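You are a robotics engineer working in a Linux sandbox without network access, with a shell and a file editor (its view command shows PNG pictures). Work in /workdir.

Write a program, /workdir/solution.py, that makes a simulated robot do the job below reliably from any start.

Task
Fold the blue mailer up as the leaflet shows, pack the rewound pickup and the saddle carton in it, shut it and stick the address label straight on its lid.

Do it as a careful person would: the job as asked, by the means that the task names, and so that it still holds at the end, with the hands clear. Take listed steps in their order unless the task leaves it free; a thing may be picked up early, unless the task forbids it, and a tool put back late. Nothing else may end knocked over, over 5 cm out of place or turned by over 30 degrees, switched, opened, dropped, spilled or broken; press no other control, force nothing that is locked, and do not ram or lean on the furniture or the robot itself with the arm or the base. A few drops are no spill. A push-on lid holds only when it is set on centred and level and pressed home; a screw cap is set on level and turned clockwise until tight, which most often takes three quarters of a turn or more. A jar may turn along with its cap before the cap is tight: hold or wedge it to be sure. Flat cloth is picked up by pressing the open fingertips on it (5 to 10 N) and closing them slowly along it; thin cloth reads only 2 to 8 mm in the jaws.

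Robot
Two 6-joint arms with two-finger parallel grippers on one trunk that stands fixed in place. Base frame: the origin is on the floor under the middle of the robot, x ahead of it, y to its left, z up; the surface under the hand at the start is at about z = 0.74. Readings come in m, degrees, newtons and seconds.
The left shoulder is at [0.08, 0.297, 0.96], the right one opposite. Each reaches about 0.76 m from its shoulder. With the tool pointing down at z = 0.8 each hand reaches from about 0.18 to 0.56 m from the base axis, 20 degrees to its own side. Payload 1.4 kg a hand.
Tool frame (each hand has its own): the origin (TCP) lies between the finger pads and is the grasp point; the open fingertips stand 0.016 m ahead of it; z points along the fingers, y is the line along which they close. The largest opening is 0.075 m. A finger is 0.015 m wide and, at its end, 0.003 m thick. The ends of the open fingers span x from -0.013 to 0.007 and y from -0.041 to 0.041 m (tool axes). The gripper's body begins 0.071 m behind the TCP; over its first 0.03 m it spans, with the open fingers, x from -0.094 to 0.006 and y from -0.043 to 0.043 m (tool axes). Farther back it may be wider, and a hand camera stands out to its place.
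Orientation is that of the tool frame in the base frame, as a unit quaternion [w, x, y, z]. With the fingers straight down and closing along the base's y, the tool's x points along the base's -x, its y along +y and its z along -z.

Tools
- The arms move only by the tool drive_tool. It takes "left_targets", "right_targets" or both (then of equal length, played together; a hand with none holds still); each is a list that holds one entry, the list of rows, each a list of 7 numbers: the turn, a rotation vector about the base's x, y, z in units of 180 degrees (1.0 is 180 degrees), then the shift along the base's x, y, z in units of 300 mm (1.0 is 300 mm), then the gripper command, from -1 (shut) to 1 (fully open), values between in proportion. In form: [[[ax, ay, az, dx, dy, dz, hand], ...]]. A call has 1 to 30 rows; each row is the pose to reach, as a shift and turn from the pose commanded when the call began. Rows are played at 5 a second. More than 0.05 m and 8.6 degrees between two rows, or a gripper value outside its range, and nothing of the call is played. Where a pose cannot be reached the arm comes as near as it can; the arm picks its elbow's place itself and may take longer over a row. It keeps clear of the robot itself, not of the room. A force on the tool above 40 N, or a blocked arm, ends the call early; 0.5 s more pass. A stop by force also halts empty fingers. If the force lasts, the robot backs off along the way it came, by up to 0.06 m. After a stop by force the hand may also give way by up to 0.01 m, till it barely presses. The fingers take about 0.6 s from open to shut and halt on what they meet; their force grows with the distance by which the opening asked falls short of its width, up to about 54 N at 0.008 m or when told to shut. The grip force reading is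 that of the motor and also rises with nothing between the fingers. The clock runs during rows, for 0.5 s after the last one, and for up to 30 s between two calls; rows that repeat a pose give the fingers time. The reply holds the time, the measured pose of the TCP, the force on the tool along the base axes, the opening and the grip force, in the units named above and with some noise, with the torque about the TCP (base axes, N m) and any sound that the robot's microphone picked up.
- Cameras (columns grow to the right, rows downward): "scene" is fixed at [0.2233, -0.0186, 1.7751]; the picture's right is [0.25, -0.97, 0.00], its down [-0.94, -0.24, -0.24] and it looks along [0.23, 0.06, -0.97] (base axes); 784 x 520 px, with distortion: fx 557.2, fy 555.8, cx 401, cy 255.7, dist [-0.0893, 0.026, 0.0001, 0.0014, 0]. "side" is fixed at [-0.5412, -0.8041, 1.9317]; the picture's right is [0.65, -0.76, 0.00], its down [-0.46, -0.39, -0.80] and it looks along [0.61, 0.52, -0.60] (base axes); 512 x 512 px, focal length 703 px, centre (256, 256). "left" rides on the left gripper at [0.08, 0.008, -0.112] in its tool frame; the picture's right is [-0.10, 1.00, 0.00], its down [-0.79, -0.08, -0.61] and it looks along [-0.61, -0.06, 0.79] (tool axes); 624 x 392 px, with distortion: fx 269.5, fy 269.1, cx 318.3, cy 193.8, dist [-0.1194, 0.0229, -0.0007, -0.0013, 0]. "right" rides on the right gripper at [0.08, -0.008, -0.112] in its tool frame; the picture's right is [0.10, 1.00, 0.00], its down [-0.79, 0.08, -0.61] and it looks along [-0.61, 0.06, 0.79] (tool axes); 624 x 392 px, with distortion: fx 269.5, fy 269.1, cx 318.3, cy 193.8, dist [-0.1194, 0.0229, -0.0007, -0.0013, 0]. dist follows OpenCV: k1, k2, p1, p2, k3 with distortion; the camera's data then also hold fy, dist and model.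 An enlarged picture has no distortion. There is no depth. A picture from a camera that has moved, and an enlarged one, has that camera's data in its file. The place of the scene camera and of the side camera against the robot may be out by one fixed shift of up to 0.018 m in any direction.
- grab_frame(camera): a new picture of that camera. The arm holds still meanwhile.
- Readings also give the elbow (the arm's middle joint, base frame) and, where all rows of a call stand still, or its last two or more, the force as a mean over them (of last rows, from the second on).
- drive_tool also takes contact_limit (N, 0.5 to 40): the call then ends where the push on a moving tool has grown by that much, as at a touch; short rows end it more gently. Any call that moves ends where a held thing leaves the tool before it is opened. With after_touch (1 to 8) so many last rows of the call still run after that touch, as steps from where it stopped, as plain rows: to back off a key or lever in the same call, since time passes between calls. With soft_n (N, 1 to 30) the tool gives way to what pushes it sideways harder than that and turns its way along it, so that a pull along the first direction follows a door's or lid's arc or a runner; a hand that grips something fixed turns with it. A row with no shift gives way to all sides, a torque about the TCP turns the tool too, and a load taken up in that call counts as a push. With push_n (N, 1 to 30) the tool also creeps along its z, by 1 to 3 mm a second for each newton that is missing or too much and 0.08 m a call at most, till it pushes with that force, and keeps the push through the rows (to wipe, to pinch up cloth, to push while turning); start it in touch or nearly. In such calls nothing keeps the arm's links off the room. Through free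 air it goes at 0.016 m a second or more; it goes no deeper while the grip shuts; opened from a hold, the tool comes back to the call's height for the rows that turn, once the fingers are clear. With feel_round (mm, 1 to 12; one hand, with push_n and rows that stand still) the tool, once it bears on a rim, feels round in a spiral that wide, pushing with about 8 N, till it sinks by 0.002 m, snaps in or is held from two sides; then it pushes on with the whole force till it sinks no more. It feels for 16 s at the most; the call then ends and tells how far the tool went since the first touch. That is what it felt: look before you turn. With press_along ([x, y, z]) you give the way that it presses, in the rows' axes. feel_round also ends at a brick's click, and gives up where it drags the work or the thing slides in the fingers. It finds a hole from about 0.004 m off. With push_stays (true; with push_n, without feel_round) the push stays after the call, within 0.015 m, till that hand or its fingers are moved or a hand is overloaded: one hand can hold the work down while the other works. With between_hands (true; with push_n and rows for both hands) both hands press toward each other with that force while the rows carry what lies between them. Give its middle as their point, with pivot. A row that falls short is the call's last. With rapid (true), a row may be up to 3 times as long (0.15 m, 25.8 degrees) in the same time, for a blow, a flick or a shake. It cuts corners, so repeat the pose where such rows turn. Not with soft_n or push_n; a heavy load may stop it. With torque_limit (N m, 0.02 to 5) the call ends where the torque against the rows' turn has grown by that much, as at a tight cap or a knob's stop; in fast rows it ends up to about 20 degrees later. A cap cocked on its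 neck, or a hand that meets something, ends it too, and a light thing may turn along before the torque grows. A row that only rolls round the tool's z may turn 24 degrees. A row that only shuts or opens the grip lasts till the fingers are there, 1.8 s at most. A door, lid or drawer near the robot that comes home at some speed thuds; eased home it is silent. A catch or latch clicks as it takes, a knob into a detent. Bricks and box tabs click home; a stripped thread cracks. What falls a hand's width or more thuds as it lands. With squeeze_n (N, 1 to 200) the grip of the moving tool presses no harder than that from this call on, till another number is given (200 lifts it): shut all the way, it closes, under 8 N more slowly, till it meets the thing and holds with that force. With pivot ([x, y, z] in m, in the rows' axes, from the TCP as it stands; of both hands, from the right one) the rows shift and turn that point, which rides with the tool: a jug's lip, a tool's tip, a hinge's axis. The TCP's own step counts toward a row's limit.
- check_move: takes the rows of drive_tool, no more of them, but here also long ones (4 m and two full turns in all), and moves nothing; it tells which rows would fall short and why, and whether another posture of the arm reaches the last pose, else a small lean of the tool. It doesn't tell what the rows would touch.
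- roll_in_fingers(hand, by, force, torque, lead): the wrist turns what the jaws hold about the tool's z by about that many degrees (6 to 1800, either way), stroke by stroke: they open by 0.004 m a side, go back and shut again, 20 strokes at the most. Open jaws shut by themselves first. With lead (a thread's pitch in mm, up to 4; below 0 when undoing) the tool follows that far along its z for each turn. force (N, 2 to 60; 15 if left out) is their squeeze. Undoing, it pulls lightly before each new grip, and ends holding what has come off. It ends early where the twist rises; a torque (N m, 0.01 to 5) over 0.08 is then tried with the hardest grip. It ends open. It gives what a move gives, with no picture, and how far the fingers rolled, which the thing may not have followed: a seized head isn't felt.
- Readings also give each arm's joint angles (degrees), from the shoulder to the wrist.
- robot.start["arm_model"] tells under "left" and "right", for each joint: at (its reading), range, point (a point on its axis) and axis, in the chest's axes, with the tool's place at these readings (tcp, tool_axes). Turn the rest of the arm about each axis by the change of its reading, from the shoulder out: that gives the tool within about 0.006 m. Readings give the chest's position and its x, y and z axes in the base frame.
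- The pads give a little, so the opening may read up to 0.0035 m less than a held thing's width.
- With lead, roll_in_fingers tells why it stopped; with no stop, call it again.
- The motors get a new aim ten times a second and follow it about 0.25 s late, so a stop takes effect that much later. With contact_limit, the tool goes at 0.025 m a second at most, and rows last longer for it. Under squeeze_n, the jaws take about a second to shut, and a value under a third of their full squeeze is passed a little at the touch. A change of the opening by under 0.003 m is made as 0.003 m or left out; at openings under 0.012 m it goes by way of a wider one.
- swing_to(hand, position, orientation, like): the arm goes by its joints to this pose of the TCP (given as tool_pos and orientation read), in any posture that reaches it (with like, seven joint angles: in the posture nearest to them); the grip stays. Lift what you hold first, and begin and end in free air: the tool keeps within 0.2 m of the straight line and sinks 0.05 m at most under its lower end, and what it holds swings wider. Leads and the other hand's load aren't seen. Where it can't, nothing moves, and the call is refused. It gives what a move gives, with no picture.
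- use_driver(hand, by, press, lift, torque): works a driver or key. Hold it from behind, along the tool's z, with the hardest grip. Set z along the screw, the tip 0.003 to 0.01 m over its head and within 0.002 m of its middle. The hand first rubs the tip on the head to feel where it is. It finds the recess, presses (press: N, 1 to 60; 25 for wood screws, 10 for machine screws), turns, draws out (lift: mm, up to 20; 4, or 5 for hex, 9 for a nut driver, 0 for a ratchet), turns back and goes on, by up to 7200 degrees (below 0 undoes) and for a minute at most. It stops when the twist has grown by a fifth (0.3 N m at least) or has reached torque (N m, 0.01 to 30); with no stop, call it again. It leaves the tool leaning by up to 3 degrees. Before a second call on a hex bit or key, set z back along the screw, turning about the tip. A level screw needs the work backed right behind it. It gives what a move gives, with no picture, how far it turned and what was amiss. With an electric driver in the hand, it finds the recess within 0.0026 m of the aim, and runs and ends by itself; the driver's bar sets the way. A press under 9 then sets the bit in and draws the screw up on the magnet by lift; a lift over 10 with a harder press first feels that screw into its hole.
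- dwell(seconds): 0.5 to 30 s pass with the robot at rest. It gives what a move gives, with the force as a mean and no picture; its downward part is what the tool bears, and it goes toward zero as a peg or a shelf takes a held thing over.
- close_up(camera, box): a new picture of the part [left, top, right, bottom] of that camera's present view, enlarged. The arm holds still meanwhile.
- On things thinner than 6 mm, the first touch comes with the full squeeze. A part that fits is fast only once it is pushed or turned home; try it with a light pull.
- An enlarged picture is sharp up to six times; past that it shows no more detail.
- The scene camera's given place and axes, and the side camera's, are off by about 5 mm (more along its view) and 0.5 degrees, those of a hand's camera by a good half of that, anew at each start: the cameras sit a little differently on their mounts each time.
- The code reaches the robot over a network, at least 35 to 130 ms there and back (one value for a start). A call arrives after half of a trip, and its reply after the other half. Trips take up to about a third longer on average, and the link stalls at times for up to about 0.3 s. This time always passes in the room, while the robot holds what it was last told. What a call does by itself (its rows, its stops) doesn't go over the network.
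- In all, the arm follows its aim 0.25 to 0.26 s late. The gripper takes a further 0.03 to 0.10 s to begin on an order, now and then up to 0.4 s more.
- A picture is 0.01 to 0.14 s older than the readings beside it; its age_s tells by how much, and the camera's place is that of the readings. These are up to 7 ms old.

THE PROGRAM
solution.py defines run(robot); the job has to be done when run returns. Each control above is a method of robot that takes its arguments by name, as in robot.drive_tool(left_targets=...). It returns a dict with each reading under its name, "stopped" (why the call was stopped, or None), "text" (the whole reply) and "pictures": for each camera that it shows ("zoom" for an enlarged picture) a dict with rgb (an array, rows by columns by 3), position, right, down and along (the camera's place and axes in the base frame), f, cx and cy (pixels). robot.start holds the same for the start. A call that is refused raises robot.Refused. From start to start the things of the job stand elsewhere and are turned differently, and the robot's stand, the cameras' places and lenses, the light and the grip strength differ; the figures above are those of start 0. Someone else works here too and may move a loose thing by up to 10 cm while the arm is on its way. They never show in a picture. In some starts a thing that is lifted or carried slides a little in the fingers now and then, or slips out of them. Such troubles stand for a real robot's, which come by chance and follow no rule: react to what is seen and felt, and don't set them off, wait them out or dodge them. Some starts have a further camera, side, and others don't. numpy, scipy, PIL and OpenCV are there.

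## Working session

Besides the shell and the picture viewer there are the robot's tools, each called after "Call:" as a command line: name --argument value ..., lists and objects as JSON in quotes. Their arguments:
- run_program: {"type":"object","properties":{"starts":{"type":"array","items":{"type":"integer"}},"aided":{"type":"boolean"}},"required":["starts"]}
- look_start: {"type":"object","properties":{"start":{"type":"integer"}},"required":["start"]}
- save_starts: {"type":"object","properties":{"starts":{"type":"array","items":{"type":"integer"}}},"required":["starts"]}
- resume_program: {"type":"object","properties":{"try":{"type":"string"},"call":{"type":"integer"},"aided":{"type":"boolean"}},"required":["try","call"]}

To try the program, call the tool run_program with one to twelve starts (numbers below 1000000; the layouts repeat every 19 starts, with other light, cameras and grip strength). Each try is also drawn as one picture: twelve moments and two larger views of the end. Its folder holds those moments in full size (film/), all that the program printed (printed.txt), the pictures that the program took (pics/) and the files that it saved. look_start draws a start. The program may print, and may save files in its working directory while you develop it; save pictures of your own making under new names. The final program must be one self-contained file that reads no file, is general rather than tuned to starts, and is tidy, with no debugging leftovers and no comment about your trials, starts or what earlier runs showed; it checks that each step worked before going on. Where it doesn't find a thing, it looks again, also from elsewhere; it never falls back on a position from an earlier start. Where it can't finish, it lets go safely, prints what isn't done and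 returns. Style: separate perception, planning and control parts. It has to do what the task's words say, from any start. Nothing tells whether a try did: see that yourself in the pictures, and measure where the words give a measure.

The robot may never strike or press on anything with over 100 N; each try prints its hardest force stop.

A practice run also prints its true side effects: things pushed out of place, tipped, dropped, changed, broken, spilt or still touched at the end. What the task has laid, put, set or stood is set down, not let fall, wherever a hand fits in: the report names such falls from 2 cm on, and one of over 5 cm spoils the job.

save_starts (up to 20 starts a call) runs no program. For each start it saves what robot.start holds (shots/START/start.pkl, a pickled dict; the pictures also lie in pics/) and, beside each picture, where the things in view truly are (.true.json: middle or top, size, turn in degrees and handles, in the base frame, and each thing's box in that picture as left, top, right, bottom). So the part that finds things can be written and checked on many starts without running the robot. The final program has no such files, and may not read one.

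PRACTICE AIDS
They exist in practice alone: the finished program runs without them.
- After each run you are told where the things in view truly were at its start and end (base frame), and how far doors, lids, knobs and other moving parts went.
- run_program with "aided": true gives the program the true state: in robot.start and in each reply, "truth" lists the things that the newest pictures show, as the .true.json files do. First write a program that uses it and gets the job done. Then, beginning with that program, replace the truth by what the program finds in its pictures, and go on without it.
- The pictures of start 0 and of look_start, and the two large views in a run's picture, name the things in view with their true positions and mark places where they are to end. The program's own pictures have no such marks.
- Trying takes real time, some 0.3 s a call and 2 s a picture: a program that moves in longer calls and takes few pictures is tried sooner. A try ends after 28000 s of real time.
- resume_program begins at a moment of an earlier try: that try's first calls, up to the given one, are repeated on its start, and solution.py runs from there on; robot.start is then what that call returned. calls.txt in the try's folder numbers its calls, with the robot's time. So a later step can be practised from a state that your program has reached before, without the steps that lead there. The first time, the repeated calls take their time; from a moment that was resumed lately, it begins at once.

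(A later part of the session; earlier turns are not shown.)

```bash
cd /workdir; cat src/10_geometry.py src/20_things.py src/30_arm.py
```

```text
"""Fold a roll-end mailer, pack two things in it, shut it and label it.

Lengths are in millimetres, joint angles in radians and all other angles in degrees.
The mailer's own frame has X to the right, Y from the front wall to the lid and Z up.
"""
import copy
import functools
import itertools
import re

import cv2
import numpy as np
from scipy.optimize import least_squares
from scipy.sparse.csgraph import dijkstra
from scipy.spatial.transform import Rotation

X, Y, Z = np.eye(3)
HANDS = ("left", "right")
OTHER = {"left": "right", "right": "left"}
SIDE = {"left": -1, "right": 1}


class Trouble(Exception):
    """A step cannot be done or did not work."""


# ======================================================================================
# Geometry
# ======================================================================================

def sin(degrees):
    return np.sin(np.radians(degrees))


def cos(degrees):
    return np.cos(np.radians(degrees))


def unit(v):
    v = np.asarray(v, float)
    return v / np.linalg.norm(v, axis=-1, keepdims=True)


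def turn(axis, degrees):
    return cv2.Rodrigues(unit(axis) * np.radians(degrees))[0]


def pose(position=(0, 0, 0), axes=np.eye(3)):
    position, axes = np.asarray(position, float), np.asarray(axes, float)
    frame = np.zeros(np.broadcast_shapes(position.shape[:-1], axes.shape[:-2]) + (4, 4))
    frame[..., :3, :3], frame[..., :3, 3], frame[..., 3, 3] = axes, position, 1
    return frame


def small_motion(x):
    """The pose for a shift x[:3] and a rotation vector x[3:6] in degrees."""
    return pose(x[:3], cv2.Rodrigues(np.radians(np.array(x[3:6], float)))[0])


def flat_pose(x, y, yaw, z):
    return pose((x, y, z), turn(Z, yaw))


def yaw_of(frame):
    return np.degrees(np.arctan2(frame[1, 0], frame[0, 0]))


def wrap(angle, period=360):
    return (angle + period / 2) % period - period / 2


def apply(frame, points):
    return np.asarray(points, float) @ frame[:3, :3].T + frame[:3, 3]


def inverse(frame):
    return np.linalg.inv(frame)


def turn_between(a, b):
    """The rotation vector, in degrees, that takes the axes of pose a to those of pose b."""
    return np.degrees(Rotation.from_matrix(b[..., :3, :3] @ np.swapaxes(a[..., :3, :3], -1, -2)).as_rotvec())


def blend(a, b, share):
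    axes = cv2.Rodrigues(np.radians(turn_between(a, b)) * share)[0] @ a[:3, :3]
    return pose(a[:3, 3] * (1 - share) + b[:3, 3] * share, axes)


def arc(centre, radius, first, last, count):
    return [(centre[0] + radius * cos(a), centre[1] + radius * sin(a)) for a in np.linspace(first, last, count)]


def rectangle(x0, x1, y0, y1):
    return [(x0, y0), (x1, y0), (x1, y1), (x0, y1)]


# ======================================================================================
# Models of the things
# ======================================================================================

TABLE = 740.0
CARD = 2.6
HALF_WIDTH, HALF_DEPTH, WALL = 83.3, 51.5, 58.0
FULL_FOLD = 141.0
SIZES = {"pickup": (92, 19, 16), "carton": (72, 44, 17), "feeder": (120, 118, 75), "label": (60, 80, 0)}
ITEMS = ("pickup", "carton")
LABEL_ON_FEEDER = (0, -42.7, 75)
LEAFLET_SLOPE = 58.0


class Panel:
    """A flat piece of the blank: its outline there, and the crease that joins it to its parent."""

    def __init__(self, parent, hinge, outward, outline):
        self.parent = parent
        self.hinge = np.array([*hinge, CARD / 2])
        self.outward = np.array([*outward, 0.0])
        self.axis = np.cross(self.outward, Z)
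        self.outline = np.array(outline, float)
        if cv2.contourArea(self.outline.astype(np.float32), oriented=True) < 0:
            self.outline = self.outline[::-1]
        hull = cv2.convexHull(self.outline.astype(np.float32))[:, 0].astype(float)
        along = unit(np.roll(hull, -1, 0) - hull)
        self.normals = np.c_[along[:, 1], -along[:, 0]]
        self.limits = (self.normals * hull).sum(1)
        on_crease = np.abs((self.outline - hinge) @ outward) < 1
        self.stiffness = 0.021 * np.ptp(self.outline[on_crease] @ self.axis[:2]) if parent else 0.0


def cut_panels():
    def mirrored(half):
        return half + [(-x, y) for x, y in half[::-1] if x > 0.01]

    panels = {
        "base": Panel(None, (0, HALF_DEPTH), (0, -1), rectangle(-HALF_WIDTH, HALF_WIDTH, -HALF_DEPTH, HALF_DEPTH)),
        "front": Panel("base", (0, -HALF_DEPTH), (0, -1),
                       mirrored(arc((0, -109.6), 11, 90, 0, 5) + [(80, -109.6), (80, -HALF_DEPTH)])),
        "back": Panel("base", (0, HALF_DEPTH), (0, 1), rectangle(-80, 80, HALF_DEPTH, 109.4)),
        "lid": Panel("back", (0, 109.4), (0, 1), rectangle(-72.5, 72.5, 109.4, 209.4)),
        "tuck": Panel("lid", (0, 209.4), (0, 1), mirrored([(67.3, 209.4)] + arc((46.3, 240.3), 21, 0, 90, 5))),
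    }
    ear = [(80, 55), (123.5, 55), (127.5, 59), (127.5, 92), (102, 106), (80, 107.3)]
    wing = [(72.5, 112.5), (79, 113.5), (86, 116.5), (94.5, 122.3), (103, 130.5), (113, 143.5), (121, 155),
            (121, 185.5), (72.5, 202.5)]
    for name, s in SIDE.items():
        def add(part, parent, hinge_x, outline):
            panels[f"{name} {part}"] = Panel(parent, (s * hinge_x, 0), (s, 0), [(s * x, y) for x, y in outline])
        add("front ear", "front", 80, [(x, -y) for x, y in ear])
        add("back ear", "back", 80, ear)
        add("outer", "base", HALF_WIDTH, rectangle(HALF_WIDTH, 141.3, -52.9, 52.9))
        add("top", f"{name} outer", 141.3, rectangle(141.3, 148.1, -48.7, 48.7))
        add("inner", f"{name} top", 148.1, [(148.1, -48.4), (204.3, -45.8), (204.3, 45.8), (148.1, 48.4)])
        add("wing", "lid", 72, wing)
    return panels


PANELS = cut_panels()
CREASES = [name for name in PANELS if name != "base"]
EARS = {wall: [f"{side} {wall} ear" for side in SIDE] for wall in ("front", "back")}


class Mailer:
    """The mailer's place on the table and the angle of each crease; the base's angle tips it back over its rear edge."""

    def __init__(self, frame, angles=None):
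        self.frame = frame
        self.angles = dict.fromkeys(PANELS, 0.0) | (angles or {})
        self.frames = None

    def folded(self, angles):
        return Mailer(self.frame, self.angles | angles)

    def moved(self, frame):
        return Mailer(frame, self.angles)

    def panel_frames(self):
        """For each panel, the pose that takes its points from the flat blank to the room."""
        if self.frames is None:
            self.frames = {}
            for name, panel in PANELS.items():
                axes = turn(panel.axis, self.angles[name])
                self.frames[name] = self.frames.get(panel.parent, self.frame) @ pose(panel.hinge - axes @ panel.hinge, axes)
        return self.frames

    def point(self, x, y, z=0.0):
        return apply(self.frame, (x, y, z))

    def top(self):
        frames = self.panel_frames()
        return max((panel.outline @ frames[name][2, :2]).max() + frames[name][2, 3] for name, panel in PANELS.items()) + CARD

    def rise(self, name):
        """How high above the table the underside of a panel's free edge is."""
        panel = PANELS[name]
        edge = panel.outline[np.argmax(panel.outline @ panel.outward[:2])]
        return apply(self.panel_frames()[name], (*edge, 0))[2] - self.frame[2, 3]

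    def direction(self, x, y, z=0.0):
        return self.frame[:3, :3] @ (x, y, z)

    def torque(self, name, angle):
        """What it takes, in N mm, to bend a crease from where it rests to this angle."""
        return PANELS[name].stiffness * np.clip(angle - self.angles[name] + 3, 0, angle / 2 + 6)

    def sprung_back(self, angles, held=False):
        """The mailer after creases were bent to these angles and let go: they keep about half."""
        share = 0.58 if held else 0.52
        return self.folded({name: max(self.angles[name], share * angle - 3) for name, angle in angles.items()})

    def distances(self, points, names=PANELS, within=np.inf):
        """How far each point is from the nearest of these panels; exact up to the given distance."""
        frames = self.panel_frames()
        nearest = np.full(len(points), np.inf, points.dtype)
        for name in names:
            panel, frame = PANELS[name], frames[name].astype(points.dtype)
            above = np.abs(points @ frame[:3, 2] - frame[:3, 3] @ frame[:3, 2] - CARD / 2) - CARD / 2
            near = np.flatnonzero(above < within)
            flat = frame[:3, :2].T @ (points[near] - frame[:3, 3]).T
            beside = (panel.normals.astype(points.dtype) @ flat - panel.limits.astype(points.dtype)[:, None]).max(0)
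            nearest[near] = np.minimum(nearest[near], np.hypot(np.maximum(beside, 0), np.maximum(above[near], 0)))
        return nearest


class Block:
    """A box-shaped thing or obstacle; the frame's origin is its middle."""

    def __init__(self, frame, size):
        self.frame, self.size = frame, np.array(size, float)
        self.top = frame[2, 3] + np.abs(frame[2, :3]) @ self.size / 2

    def distances(self, points):
        frame = self.frame.astype(points.dtype)
        beyond = np.abs(frame[:3, :3].T @ (points - frame[:3, 3]).T) - self.size.astype(points.dtype)[:, None] / 2
        return np.sqrt((np.maximum(beyond, 0) ** 2).sum(0)) + np.minimum(beyond.max(0), 0)


def obstacle(name, frame):
    """The block that a thing fills, from its pose on the table."""
    if name == "leaflet":
        return Block(frame @ pose(axes=turn(X, LEAFLET_SLOPE)) @ pose((0, 151, -60)), (440, 302, 120))
    if name == "feeder":
        return Block(frame @ pose((0, -12, 37.5)), (120, 142, 75))
    return Block(frame @ pose((0, 0, SIZES[name][2] / 2)), SIZES[name])


# ======================================================================================
# Model of the arms
# ======================================================================================

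FINGER_TIP = 16.0
FULL_OPENING = 75.0
SHOULDER_OUT, UPPER_ARM, FOREARM, WRIST, HAND_LENGTH, HAND_OFFSET = 20.0, 264.0, 252.24, 74.0, 166.3, 44.0
FOREARM_BEND = np.radians(13.76)
REAL_JOINTS = [0, 1, 3, 4, 5, 6]
JOINT_STIFFNESS = np.array([78e3, 78e3, 78e3, 11e3, 11e3, 11e3])
DOWN = np.diag([-1.0, 1.0, -1.0])
TIP_IN_TOOL = pose((0, 0, FINGER_TIP))
PLATFORM = Block(pose((0, 0, 868)), (330, 900, 50))


def spin(axis, angles):
    """Rotation matrices about the x, y or z axis (0, 1 or 2) for an array of angles in radians."""
    i, j = (axis + 1) % 3, (axis + 2) % 3
    matrix = np.zeros(np.shape(angles) + (3, 3))
    matrix[..., axis, axis] = 1
    matrix[..., i, i] = matrix[..., j, j] = np.cos(angles)
    matrix[..., j, i], matrix[..., i, j] = np.sin(angles), -np.sin(angles)
    return matrix


def finger_balls():
    """Spheres (x, y, z, radius) that fill both shut fingers, in the frame between the fingertips."""
    balls = []
    for back, thick, heel in ((1.5, 3, -5.5), (6, 3.6, -9), (12, 4.2, -14), (19, 5, -20), (27, 6.5, -27),
                              (36, 11, -33), (47, 15, -42), (60, 20, -56), (74, 22, -82)):
        for x in np.linspace(heel, 7 - thick / 2, max(2, int((7 - heel) / max(thick, 7)) + 1)):
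            balls += [(x, s * (0.045 * back + thick / 2), -back, thick / 2) for s in (-1, 1)]
    return balls


FINGER_BALLS = finger_balls()
NO_LOAD = np.tile((-44.0, 0, -135), (4, 1))
HAND_BALLS = np.array(FINGER_BALLS
                      + [(x, y, -104, 15) for x in np.linspace(-81, -7, 4) for y in np.linspace(-30, 30, 4)]
                      + [(-44, 0, -z, 32) for z in (135, 160, 181)] + [(-84, 0, -130, 14)]
                      + [(x, 0, -139, 8) for x in (0, 20, 40, 60)] + [(87, 0, -138, 22)] + [(*at, 13) for at in NO_LOAD])
SPREAD = np.sign(HAND_BALLS[:, 1]) * (np.arange(len(HAND_BALLS)) < len(FINGER_BALLS)) / 2
LINKS = ((40, 5), (38, 7), (34, 3), (39, 2), (30, 2))
BALL_RADII = np.concatenate([HAND_BALLS[:, 3]] + [np.full(count, radius) for radius, count in LINKS]).astype(np.float32)
BALL_BACK = np.r_[-HAND_BALLS[:, 2], np.full(len(BALL_RADII) - len(HAND_BALLS), 200)].astype(np.float32)


class Arm:
    """Kinematics of one arm. Poses are those of the point between the fingertips."""

    def __init__(self, name, model, chest):
        self.name = name
        self.mirror = -SIDE[name]
        points = 1000 * (np.array(model["point"]) + chest)
        self.root = np.array([points[0, 0], points[0, 1], points[1, 2]])
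        self.limits = np.radians(np.array(model["range"])[REAL_JOINTS])
        self.zero_error = np.zeros(6)
        self.load = NO_LOAD

    def skeleton(self, q):
        """Shoulder, elbow, wrist and hand joints, the wrist's axes and the fingertips' pose."""
        heading = spin(2, -self.mirror * q[..., 0])
        upper = q[..., 1]
        fore = upper + q[..., 2] - FOREARM_BEND
        pitch = upper + q[..., 2] + q[..., 3]
        shoulder = self.root + SHOULDER_OUT * heading[..., 0]
        elbow = shoulder + UPPER_ARM * (heading @ spin(1, upper))[..., 2]
        wrist = elbow + FOREARM * (heading @ spin(1, fore))[..., 2]
        wrist_axes = heading @ spin(1, pitch - np.pi)
        hand = wrist - WRIST * wrist_axes[..., 2]
        axes = wrist_axes @ spin(0, self.mirror * (q[..., 4] - np.pi / 2)) @ spin(2, self.mirror * q[..., 5]) @ DOWN
        tip = pose(hand + axes @ (HAND_OFFSET, 0, HAND_LENGTH + FINGER_TIP), axes)
        return shoulder, elbow, wrist, hand, wrist_axes, tip

    def forward(self, q):
        return self.skeleton(q)[-1]

    def solve(self, tip):
        """Joint angles for poses of the fingertips, and how many degrees they stay within the limits."""
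        axes = tip[..., :3, :3]
        hand = tip[..., :3, 3] - axes @ (HAND_OFFSET, 0, HAND_LENGTH + FINGER_TIP) - self.root
        heading = np.arctan2(hand[..., 1], hand[..., 0])
        local = spin(2, -heading) @ axes @ DOWN
        tilt = np.arctan2(local[..., 0, 2], local[..., 2, 2])
        yaw = np.arcsin(np.clip(-local[..., 1, 2], -1, 1))
        roll = np.arctan2(local[..., 1, 0], local[..., 1, 1])
        out = np.hypot(hand[..., 0], hand[..., 1]) - SHOULDER_OUT + WRIST * np.sin(tilt)
        up = hand[..., 2] + WRIST * np.cos(tilt)
        stretch = (out ** 2 + up ** 2 - UPPER_ARM ** 2 - FOREARM ** 2) / (2 * UPPER_ARM * FOREARM)
        bend = np.arccos(np.clip(stretch, -1, 1))
        upper = np.arctan2(out, up) - np.arctan2(FOREARM * np.sin(bend), UPPER_ARM + FOREARM * np.cos(bend))
        elbow = bend + FOREARM_BEND
        q = np.stack([-self.mirror * heading, upper, elbow, tilt + np.pi - upper - elbow,
                      self.mirror * yaw + np.pi / 2, self.mirror * roll], -1)
        slack = np.degrees(np.minimum(q - self.limits[:, 0], self.limits[:, 1] - q).min(-1))
        slack = np.minimum(slack, np.degrees(np.minimum(bend, np.pi / 2 - np.abs(yaw))) - 12)
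        return q, np.where(stretch < 1, slack, -90)

    def sag(self, q):
        """How far each joint gives under the arm's weight beyond what its motor reads."""
        shoulder, elbow, wrist, hand, axes, tip = self.skeleton(q)
        gripper = tip[..., :3, 3] + tip[..., :3, :3] @ (-42, 0, -116)
        loads = [((shoulder + elbow) / 2, 1.4), ((elbow + wrist) / 2, 1.0), ((wrist + hand) / 2, 0.45),
                 (hand, 0.4), (gripper, 0.7)]

        def moment(joint, axis, carried):
            return sum((np.cross(at - joint, -0.00981 * mass * Z) * axis).sum(-1) for at, mass in carried)

        give = np.zeros(q.shape)
        give[..., 1] = 0.07 * moment(shoulder, axes[..., 1], loads)
        give[..., 3] = 0.6 * moment(wrist, axes[..., 1], loads[2:])
        give[..., 4] = 0.35 * moment(hand, self.mirror * axes[..., 0], loads[4:])
        return np.radians(give)

    def true_joints(self, motor):
        return motor + self.zero_error + self.sag(motor)

    def motor_joints(self, q):
        return q - self.zero_error - self.sag(q)

    def lead(self, q, force):
        """How far the motors must aim beyond these angles for the fingertips to press with a force."""
        moves = self.forward(q + 1e-4 * np.eye(6))[:, :3, 3] - self.forward(q)[:3, 3]
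        return moves @ force / 1e-4 / JOINT_STIFFNESS

    def balls(self, q, opening):
        """Centres of the spheres (BALL_RADII) that fill the fingers, the hand, its load and the arm."""
        shoulder, elbow, wrist, hand, axes, tip = self.skeleton(q)
        local = np.r_[HAND_BALLS[:-len(NO_LOAD), :3], self.load] + np.multiply.outer(opening, SPREAD)[..., None] * Y
        centres = [tip[..., None, :3, 3] + local @ np.swapaxes(tip[..., :3, :3], -1, -2)]
        ahead = axes[..., 0]
        hump = elbow + 58 * np.cross(unit(wrist - elbow), axes[..., 1])
        ends = ((shoulder, elbow), (hump, wrist), (wrist, hand), (hand + 40 * ahead, hand + 68 * ahead),
                (wrist + 30 * ahead, wrist + 60 * ahead))
        for (a, b), (_, count) in zip(ends, LINKS):
            share = np.linspace(0, 1, count)[:, None]
            centres.append(a[..., None, :] * (1 - share) + b[..., None, :] * share)
        return np.concatenate(centres, -2).astype(np.float32)
```

```bash
cd /workdir; cat src/50_planning.py src/57_places.py src/60_control.py
```

```text
# ======================================================================================
# Planning: clearances, the hand's attitude along a stroke, routes through free air
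# ======================================================================================

CLEAR = np.minimum(2 + 0.08 * BALL_BACK, 11)
CLEAR_IN_TOUCH = np.where(BALL_BACK < 10, -99, np.minimum(0.07 * BALL_BACK - 2, 6))
CLEAR_OF_ROBOT = 14.0
AMPLE = 25.0


class Stop:
    """A station of a stroke: the poses that may serve, and what the hand does and meets there."""

    def __init__(self, poses, mailer, opening=0.0, force=(0, 0, 0), touch=(), ignore=(), cost=0.0, speed=50.0):
        self.poses = np.reshape(poses, (-1, 4, 4))
        self.cost = cost + np.zeros(len(self.poses))
        self.mailer, self.touch, self.ignore = mailer, touch, ignore
        self.opening, self.force, self.speed = opening, np.array(force, float), speed
        self.pose = self.poses[0]

    def at(self, frame):
        """The same stop with the mailer lying elsewhere."""
        shift, moved = frame @ inverse(self.mailer.frame), copy.copy(self)
        moved.poses, moved.pose, moved.force = shift @ self.poses, shift @ self.pose, shift[:3, :3] @ self.force
        moved.mailer = self.mailer.moved(frame)
        return moved


class Room:
    """What the arms have to keep clear of, besides the mailer and each other."""

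    def __init__(self, blocks=(), near_edge=0.0, left_edge=np.inf):
        self.blocks, self.near_edge, self.left_edge = dict(blocks), near_edge, left_edge

    def without(self, names):
        return Room({name: block for name, block in self.blocks.items() if name not in names}, self.near_edge, self.left_edge)

    def slack(self, balls, mailer, touch=(), ignore=(), others=None):
        """For each posture, how much more room its spheres have than they need (AMPLE at most)."""
        points = balls.reshape(-1, 3)
        radii, clear, in_touch = (np.tile(a, len(balls)) for a in (BALL_RADII, CLEAR, CLEAR_IN_TOUCH))
        lowest = points[:, 2] - radii - clear
        slack = np.minimum(points[:, 2] - radii - mailer.frame[2, 3] - (in_touch if "table" in touch else clear), AMPLE)

        def limit(top, distances, needed):
            low = np.flatnonzero(lowest < top + AMPLE)
            slack[low] = np.minimum(slack[low], distances(points[low], radii[low]) - radii[low] - needed[low])

        limit(PLATFORM.top, lambda at, _: PLATFORM.distances(at), np.maximum(clear, CLEAR_OF_ROBOT))
        for name, block in self.blocks.items():
            if name not in ignore:
                limit(block.top, lambda at, _: block.distances(at), in_touch if name in touch else clear)
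        for touched, needed in ((True, in_touch), (False, clear)):
            names = [name for name in PANELS if (name in touch) == touched and name not in ignore]
            limit(mailer.top(), lambda at, r: mailer.distances(at, names, r + AMPLE + 11), needed)
        slack = slack.reshape(len(balls), -1).min(1)
        if others is not None:
            free = np.flatnonzero(slack > -4)
            slack[free] = np.minimum(slack[free], gaps(balls[free], others) - CLEAR_OF_ROBOT)
        return slack


def gaps(balls, others):
    """The least distance between each posture's spheres and those of the other arm's postures."""
    coarse = (BALL_BACK > 30) | (np.arange(len(BALL_BACK)) % 6 == 0)
    mine, radii = balls[:, coarse] - others[0, 0], BALL_RADII[coarse]
    least = np.full(len(balls), np.inf)
    for other in others[:, coarse] - others[0, 0]:
        low, high = (other - radii[:, None]).min(0), (other + radii[:, None]).max(0)
        near = (np.maximum(low - mine, mine - high).max(-1) < radii + CLEAR_OF_ROBOT + AMPLE)
        points = mine[near]
        squares = (points ** 2).sum(1) + (other ** 2).sum(1)[:, None] - 2 * other @ points.T
        distances = np.full(near.shape, np.inf, np.float32)
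        distances[near] = (np.sqrt(np.maximum(squares, 0)) - radii[:, None]).min(0, initial=np.inf)
        least = np.minimum(least, (distances - radii).min(1))
    return least


def rate(arm, room, stop, chosen, others):
    """The cost of some of a stop's poses: its own, and more near joint limits and obstacles."""
    q, joint_slack = arm.solve(stop.poses[chosen])
    cost = stop.cost[chosen] + np.where(joint_slack < 4, np.inf, np.maximum(16 - joint_slack, 0) ** 2 / 60)
    open_ = np.flatnonzero(np.isfinite(cost))
    if len(open_):
        slack = room.slack(arm.balls(q[open_], stop.opening), stop.mailer, stop.touch, stop.ignore, others)
        cost[open_] += np.where(slack < -3, np.inf, np.maximum(10 - slack, 0) ** 2 / 60 + np.maximum(-slack, 0) * 2)
    return cost


def plan_stroke(arm, room, stops, others=None):
    """Choose a pose at each stop so that the hand keeps clear and turns little; gives the cost."""
    trail, total, before = [], None, None
    for stop in stops:
        axes = stop.poses[:, :3, :3].reshape(-1, 9).astype(np.float32)
        if before is None:
            best, came = np.zeros(len(axes)), np.zeros(len(axes), int)
        else:
            squares = np.maximum(3 - axes @ before.T, 0) * 3283
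            through = np.where((squares < 33 ** 2) | (squares.size == 1), squares / 500 + np.sqrt(squares) / 40, np.inf) + total
            best, came = through.min(1), through.argmin(1)
        chosen = np.flatnonzero(np.isfinite(best + stop.cost))
        cost = best[chosen] + rate(arm, room, stop, chosen, others)
        keep = np.argsort(cost)[:min(np.isfinite(cost).sum(), 700)]
        if not len(keep):
            return np.inf
        chosen, total = chosen[keep], cost[keep].astype(np.float32)
        trail.append((chosen, came[chosen]))
        before = axes[chosen]
    place = 0
    for stop, (chosen, came) in zip(stops[::-1], trail[::-1]):
        stop.pose, place = stop.poses[chosen[place]], came[place]
    return float(total[0]) / len(stops)


def plan_route(arm, room, mailer, start, goal, others):
    """A way through free air between two (pose, opening) pairs, as stops; slow where it is narrow."""
    def state(tip, opening):
        return np.r_[arm.solve(tip)[0], opening]

    def slack(states):
        return room.slack(arm.balls(states[:, :6], states[:, 6]), mailer, others=others)

    def places(states):
        return arm.forward(states[:, :6])[:, :3, 3]

    def leg(a, b):
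        states = a + (b - a) * np.linspace(0, 1, int(np.linalg.norm((b - a) * weights) / 7) + 2)[:, None]
        from_ends = np.linalg.norm(places(states)[:, None] - places(ends), axis=-1)
        needed = np.minimum((np.minimum(end_slack, 6) - 1.5 + 0.15 * from_ends).min(1), 6)
        room_left = slack(states)
        return (states, room_left) if (room_left >= needed).all() else None

    def waypoints(count):
        tips = []
        for tip, _ in (start, goal):
            ways = (-tip[:3, 2], Z, unit(Z - tip[:3, 2]), unit(Z + arm.mirror * Y), unit(Z - X), unit(0.2 * Z + arm.mirror * Y))
            tips += [pose(away * way) @ tip for away in (20, 50, 100, 170) for way in ways]
            for away in np.geomspace(12, 220, count):
                tips.append(pose(away * unit(random.normal(0, 1, 3) + 0.6 * Z)) @ tip @ small_motion([0, 0, 0, *random.normal(0, away / 14, 3)]))
        spots = random.uniform((250, 60, 880), (480, 400, 1060), (60, 3)) * (1, arm.mirror, 1)
        openings = [start[1]] * (len(tips) // 2) + [goal[1]] * (len(tips) // 2 + len(spots))
        q, joint_slack = arm.solve(np.array(tips + [natural_pose(arm, spot, *random.normal(0, (20, 20, 50))) for spot in spots]))
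        states = np.c_[q, openings]
        return np.concatenate([ends, states[(joint_slack > 3) & (slack(states) > 2)]])

    def search(nodes, power):
        lengths, legs = np.linalg.norm((nodes[:, None] - nodes) * weights, axis=-1) ** power + 25, {}
        for _ in range(150 * int(power)):
            before, way = dijkstra(lengths, indices=1, return_predecessors=True)[1], [0]
            if before[0] < 0:
                break
            while way[-1] != 1:
                way.append(before[way[-1]])
            pairs = list(zip(way, way[1:]))
            legs |= {pair: leg(*nodes[list(pair)]) for pair in pairs if pair not in legs}
            blocked = [pair for pair in pairs if legs[pair] is None]
            if not blocked:
                return nodes[way], [legs[pair] for pair in pairs]
            for pair in blocked:
                lengths[pair] = lengths[pair[::-1]] = 0
        return None

    weights = np.array([380, 380, 330, 240, 190, 110, 0.6])
    ends = np.array([state(*start), state(*goal)])
    end_slack, random = slack(ends), np.random.default_rng(0)
    found = search(waypoints(0), 1) or search(waypoints(80), 2) or search(waypoints(250), 2)
    if not found:
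        raise Trouble(f"no free way for the {arm.name} arm")
    stops = []
    for states, room_left in search(np.concatenate([ends, found[0][1:-1]]), 1)[1]:
        speeds = np.clip(50 + 9 * np.array([room_left[max(i - 5, 0):i + 6].min() for i in range(len(states))]), 45, 260)
        stops += [Stop(tip, mailer, opening, speed=speed) for tip, opening, speed in zip(arm.forward(states[:, :6]), states[:, 6], speeds)][1:]
    for stop in stops[-2:]:
        stop.speed = min(stop.speed, 60)
    return stops


def natural_pose(arm, position, pitch=0.0, sideways=0.0, roll=0.0):
    """Fingers down in the arm's own plane, then pitched outward, swung sideways and rolled."""
    heading = np.degrees(np.arctan2(*(np.asarray(position)[:2] - arm.root[:2])[::-1]))
    return pose(position, turn(Z, heading) @ turn(Y, -pitch) @ turn(X, sideways) @ turn(Z, roll) @ DOWN)


# ======================================================================================
# Planning: which way to do a step, and where the mailer has to lie for it
# ======================================================================================

FAR_ENOUGH = 330.0


class Way:
    """One way to do a step: the hand, what speaks against it, and how its strokes follow from the mailer.

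    The strokes are three lists of stops: to take up the card, to bend it, and to leave it. The other hand
    holds the mailer down at one of the spots. A way that lifts a panel needs it a little off the table."""

    def __init__(self, hand, cost, maker, *details, spots=(), lifts=None):
        self.hand, self.cost, self.maker, self.details, self.spots, self.lifts = hand, cost, maker, details, spots, lifts

    def strokes(self, mailer):
        return self.maker(mailer, *self.details)


def best_way(arms, room, mailer, ways, others=None):
    """The cheapest way that works: (cost, way, its strokes with their poses chosen)."""
    best = (np.inf, None, None)
    for way in sorted(ways, key=lambda way: way.cost):
        if way.cost < best[0]:
            strokes = way.strokes(mailer)
            cost = way.cost + plan_stroke(arms[way.hand], room, sum(strokes, []), others)
            best = (cost, way, strokes) if cost < best[0] else best
    return best


def swept(arm, stops):
    return arm.balls(arm.solve(np.array([stop.pose for stop in stops]))[0], np.array([stop.opening for stop in stops]))


def best_pin(arms, room, mailer, way, stops):
    """Where the other hand holds the card down during a way's stops: round their poses, or well aside if that is better."""
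    arm, other, states = arms[way.hand], arms[OTHER[way.hand]], [stop.mailer for stop in stops[2::2]]
    free, path, best = plan_stroke(arm, room, stops), swept(arm, stops), (np.inf, None)
    for aside in (0, 15, 28, 40):
        pin = pin_stop(mailer, way.spots, SIDE[other.name] * aside)
        if best[0] > free + aside / 20:
            cost = plan_pin(other, room, pin, states, None if aside else path) + aside ** 2 / 1200
            if cost + free < best[0]:
                best = min(best, (cost + plan_stroke(arm, room, stops, swept(other, [pin])), pin), key=lambda entry: entry[0])
    return best[1]


HAND_OUTLINE = np.array([(x, y, -104) for x in (-81, -7) for y in (-30, 30)] + [(87, 0, -138), (-44, 0, -140), (-44, 0, -181)])
CARD_MARKS = [(name, point) for name, point, _, _ in outline_marks(14)]


def card_points(mailer):
    """Points along the edges of all panels, in the mailer's own frame."""
    frames = mailer.moved(np.eye(4)).panel_frames()
    return np.array([apply(frames[name], point) for name, point in CARD_MARKS])


def clear_places(room, mailer):
    """Poses on the table to which the mailer can slide without touching anything, its own first."""
    places = np.array([flat_pose(x, y, yaw, TABLE) for x in range(260, 441, 20) for y in range(-180, 181, 20)
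                       for yaw in range(-130, -49, 10)])
    needed = np.array([(x, y, 0, 1) for x in (-135, 135) for y in (-100, 100)]).T
    corners = places @ needed
    places = places[(corners[:, 0].min(1) > room.near_edge - 25) & (corners[:, 1].max(1) < room.left_edge - 10)]
    points = card_points(mailer)
    blocks = [*room.blocks.values(), PLATFORM]

    def gap(frames):
        moved = (points @ np.swapaxes(frames[:, :3, :3], 1, 2) + frames[:, None, :3, 3]).reshape(-1, 3).astype(np.float32)
        return np.array([block.distances(moved).reshape(len(frames), -1).min(1) for block in blocks]).T

    now = gap(mailer.frame[None])
    for share in (1, 0.75, 0.5, 0.25):
        if len(places):
            least = 14 if share == 1 else np.minimum(now, 10) - 1
            places = places[(gap(np.array([blend(mailer.frame, place, share) for place in places])) > least).all(1)]
    return np.concatenate([mailer.frame[None], places])


def joint_costs(arm, stops, places):
    """For each place of the mailer, a first guess at a stroke's cost from the joints' limits and the platform."""
    costs, shifts = np.zeros(len(places)), places @ inverse(stops[0].mailer.frame)
    for stop in stops[:1] + stops[:0:-3]:
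        left = np.flatnonzero(np.isfinite(costs))
        poses = shifts[left, None] @ stop.poses[np.argsort(stop.cost)[:60]]
        outline = (poses[..., None, :3, 3] + HAND_OUTLINE @ np.swapaxes(poses[..., :3, :3], -1, -2)).reshape(-1, 3)
        clear = PLATFORM.distances(outline).reshape(*poses.shape[:2], len(HAND_OUTLINE)).min(-1) > 26
        slack = np.where(clear, arm.solve(poses)[1], 0).max(1)
        costs[left] = np.maximum(costs[left], np.where(slack < 5, np.inf, np.maximum(20 - slack, 0) ** 2 / 100))
    return costs


def find_place(arms, room, mailer, needs):
    """Where to slide the mailer so that each need is met by one of its (way, stops): (cost, pose, ways)."""
    places = clear_places(room, mailer)
    apart = np.linalg.norm(places[:, None, :2, 3] - places[:, :2, 3], axis=-1) + 150 * np.linalg.norm(places[:, None, :2, 0] - places[:, :2, 0], axis=-1)
    travel = apart[0] / 200 + 0.5 * (apart[0] > 0)
    guesses = [np.array([way.cost + joint_costs(arms[way.hand], stops, places) for way, stops in need]) for need in needs]
    best, found = (np.inf, None, None), 0
    for _ in range(150):
        totals = travel + sum(guess.min(0) for guess in guesses)
        k = totals.argmin()
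        if totals[k] >= best[0] or found > 5:
            break
        cost, ways = travel[k], []
        for need, guess in zip(needs, guesses):
            i = guess[:, k].argmin()
            way, stops = need[i]
            ways.append(way)
            cost += way.cost + plan_stroke(arms[way.hand], room, [stop.at(places[k]) for stop in stops])
            if not np.isfinite(cost):
                guess[i] += 0.1 + 0.5 * (apart[k] < 45)
                guess[:, apart[k] < 45] += 0.05
                guess[i, k] = np.inf
                break
        else:
            best, found, travel[k] = min(best, (cost, places[k], ways), key=lambda x: x[0]), found + 1, np.inf
    return best


def carried(way, goal):
    """A way of gripping the card, with the mailer slid to another place before it is let go."""
    def strokes(mailer):
        take, there, back = way.strokes(mailer)
        return take, there + carry((take + there)[-1], goal), [stop.at(goal) for stop in back]
    return Way(way.hand, way.cost, strokes, spots=way.spots, lifts=way.lifts)


def place_for(arms, room, mailer, steps):
    """Where the mailer lies best for the first of some steps, and for as many of the next as may be."""
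    needs, state = [], mailer
    for step in steps:
        needs.append([(way, sum(way.strokes(state), [])) for way in step(state)])
        state = needs[-1][0][1][-1].mailer
    found = [find_place(arms, room, mailer, needs[:count]) for count in range(1, len(needs) + 1)]
    return min(enumerate(found), key=lambda entry: entry[1][0] - 4.5 * entry[0])[1][1]


def distance_from_work(mailer, frame):
    """How far a thing lies from where the blank is now, and from where it and the hands will be."""
    at = frame[:3, 3]
    return min(2.2 * mailer.distances(at[None])[0] + 100, *(np.linalg.norm((at - middle)[:2]) for middle in (mailer.point(0, 0), (350, 0, 0))))


def parking_places(arm, room, mailer, name):
    """Free places on the table for a thing within an arm's reach, as (pose, cost), the farthest from the work first."""
    outline = box_corners(np.add(SIZES[name], (0, 24, 0)) * (1, 1, 0), (0, 0, 8))
    outline = np.concatenate([outline * (share, 1, 1) for share in (1, 0.5, 0)])
    places = []
    for x, y, yaw in itertools.product(range(220, 601, 20), room.left_edge - np.arange(40, 170, 15), (0, 45, 90, 135)):
        frame = flat_pose(x, y, yaw, TABLE)
        points = apply(frame, outline)
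        on_table = points[:, 1].max() < room.left_edge - 8 and points[:, 0].min() > room.near_edge + 15
        in_reach = arm.solve(natural_pose(arm, frame[:3, 3], 12))[1] > 9
        if on_table and in_reach and all(thing.distances(points).min() > 18 for thing in (mailer, *room.without([name]).blocks.values())):
            places.append((frame, max(FAR_ENOUGH - distance_from_work(mailer, frame), 0) / 12 + abs(x - 480) / 150))
    return sorted(places, key=lambda place: place[1])
# ======================================================================================
# Control
# ======================================================================================

class Rig:
    """Drives the arms along true fingertip poses and takes calibrated pictures."""

    def __init__(self, robot):
        self.robot = robot
        self.reply = start = robot.start
        self.arms = {hand: Arm(hand, start["arm_model"][hand], start["chest position"]) for hand in HANDS}
        self.calibration = Calibration(self.arms)
        self.lenses = {name: View(picture) for name, picture in start["pictures"].items()}
        self.mounts = {hand: inverse(self.read_tip(hand)) @ self.lenses[hand].given for hand in HANDS}
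        self.command = {hand: self.read_tip(hand) for hand in HANDS}
        self.grip = dict.fromkeys(HANDS, FULL_OPENING)
        self.clicks = 0

    def read_tip(self, hand):
        w, x, y, z = self.reply[f"{hand}_orientation"]
        axes = Rotation.from_quat([x, y, z, w]).as_matrix()
        return pose(1000 * np.array(self.reply[f"{hand}_tool_pos"]), axes) @ TIP_IN_TOOL

    def motor(self, hand):
        return np.radians(np.array(self.reply[f"{hand}_joint angles"])[REAL_JOINTS])

    def tip(self, hand):
        """Where the fingertips truly are."""
        arm = self.arms[hand]
        return arm.forward(arm.true_joints(arm.solve(self.read_tip(hand))[0]))

    def opening(self, hand):
        return 1000 * self.reply[f"{hand}_opening"]

    def force(self, hand):
        return np.array(self.reply[f"{hand}_wrist_force"])

    def balls(self, hand):
        return self.arms[hand].balls(self.arms[hand].solve(self.tip(hand))[0][None], self.opening(hand))

    def commanded(self, hand, stop):
        """The pose to command so that the fingertips truly come to a stop's pose and press with its force."""
        arm = self.arms[hand]
        q, slack = arm.solve(stop.pose)
        if slack < -12:
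            raise Trouble(f"a pose is out of the {hand} arm's reach")
        return arm.forward(arm.motor_joints(q) + (arm.lead(q, stop.force) if stop.force.any() else 0))

    def follow(self, hand, stops, hold=1, **options):
        return self.follow_together({hand: stops}, hold, **options)

    def follow_together(self, strokes, hold=1, **options):
        """Move hands in step through their stops; gives False if the robot cut the move short."""
        poses, grips, durations = {}, {}, []
        for hand, stops in strokes.items():
            path = poses[hand] = np.array([self.command[hand]] + [self.commanded(hand, stop) for stop in stops])
            grips[hand] = np.array([self.grip[hand]] + [stop.opening for stop in stops])
            steps = np.array([stop.speed for stop in stops]) / 5
            durations += [np.linalg.norm(np.diff(path[:, :3, 3], axis=0), axis=1) / np.minimum(steps, 42),
                          np.linalg.norm(turn_between(path[:-1], path[1:]), axis=1) / np.minimum(steps * 0.6, 7.5),
                          np.abs(np.diff(grips[hand])) / (2 * steps)]
        clock = np.r_[0, np.cumsum(1e-6 + np.max(durations, 0))]
        times = np.linspace(0, clock[-1], int(np.ceil(clock[-1])) + 1)[1:]
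        places = np.interp(np.r_[times, [clock[-1]] * hold], clock, np.arange(len(clock)))
        while len(places):
            part, places, targets = places[:30], places[30:], {}
            legs = np.minimum(part.astype(int), len(clock) - 2)
            for hand in strokes:
                path = np.array([blend(*poses[hand][leg:leg + 2], place - leg) for leg, place in zip(legs, part)])
                grip = np.interp(part, np.arange(len(clock)), grips[hand])
                start, tools = self.command[hand] @ inverse(TIP_IN_TOOL), path @ inverse(TIP_IN_TOOL)
                rows = np.c_[turn_between(start, tools) / 180, (tools - start)[:, :3, 3] / 300, 2 * grip / FULL_OPENING - 1]
                targets[f"{hand}_targets"] = [rows.tolist()]
                self.command[hand], self.grip[hand] = path[-1], grip[-1]
            self.reply = self.robot.drive_tool(**targets, **options)
            self.clicks += "click" in self.reply["text"]
            if self.reply["stopped"] or "out of reach" in self.reply["text"]:
                self.command |= {hand: self.read_tip(hand) for hand in strokes}
                slipped = re.search(r"row (\d+).*left the tool", self.reply["stopped"] or "")
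                if not slipped:
                    return False
                places = np.r_[part[max(int(slipped[1]) - 2, 1):], places]
        return True

    def wait(self, seconds):
        self.reply = self.robot.dwell(seconds=seconds)

    def look(self, camera, around=None, radius=None):
        """A picture, enlarged to a ball round a point if one is given."""
        if around is None:
            self.reply = self.reply | self.robot.grab_frame(camera=camera)
            return self.placed(View(self.reply["pictures"][camera]), camera)
        lens = self.lenses[camera]
        frame = self.camera_frame(camera)
        half = radius * lens.focal[0] / np.linalg.norm(around - frame[:3, 3]) * lens.size / lens.size[1]
        half = np.clip(half, lens.size / 12, lens.size / 2 - 1)
        middle = np.clip(lens.project(around, frame), half, lens.size - half)
        self.reply = self.reply | self.robot.close_up(camera=camera, box=[int(v) for v in (*middle - half, *middle + half)])
        return self.placed(View(self.reply["pictures"]["zoom"]), camera)

    def camera_frame(self, camera):
        mount = small_motion(self.calibration.mounts.get(camera, np.zeros(6)))
        return (self.tip(camera) @ self.mounts[camera] if camera in HANDS else self.lenses[camera].given) @ mount

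    def placed(self, view, camera):
        if camera in HANDS:
            arm = self.arms[camera]
            view.hand, view.mount = camera, self.mounts[camera]
            view.motor = arm.solve(self.read_tip(camera))[0]
            view.sag = arm.sag(view.motor)
        view.frame = self.camera_frame(camera)
        return view
```

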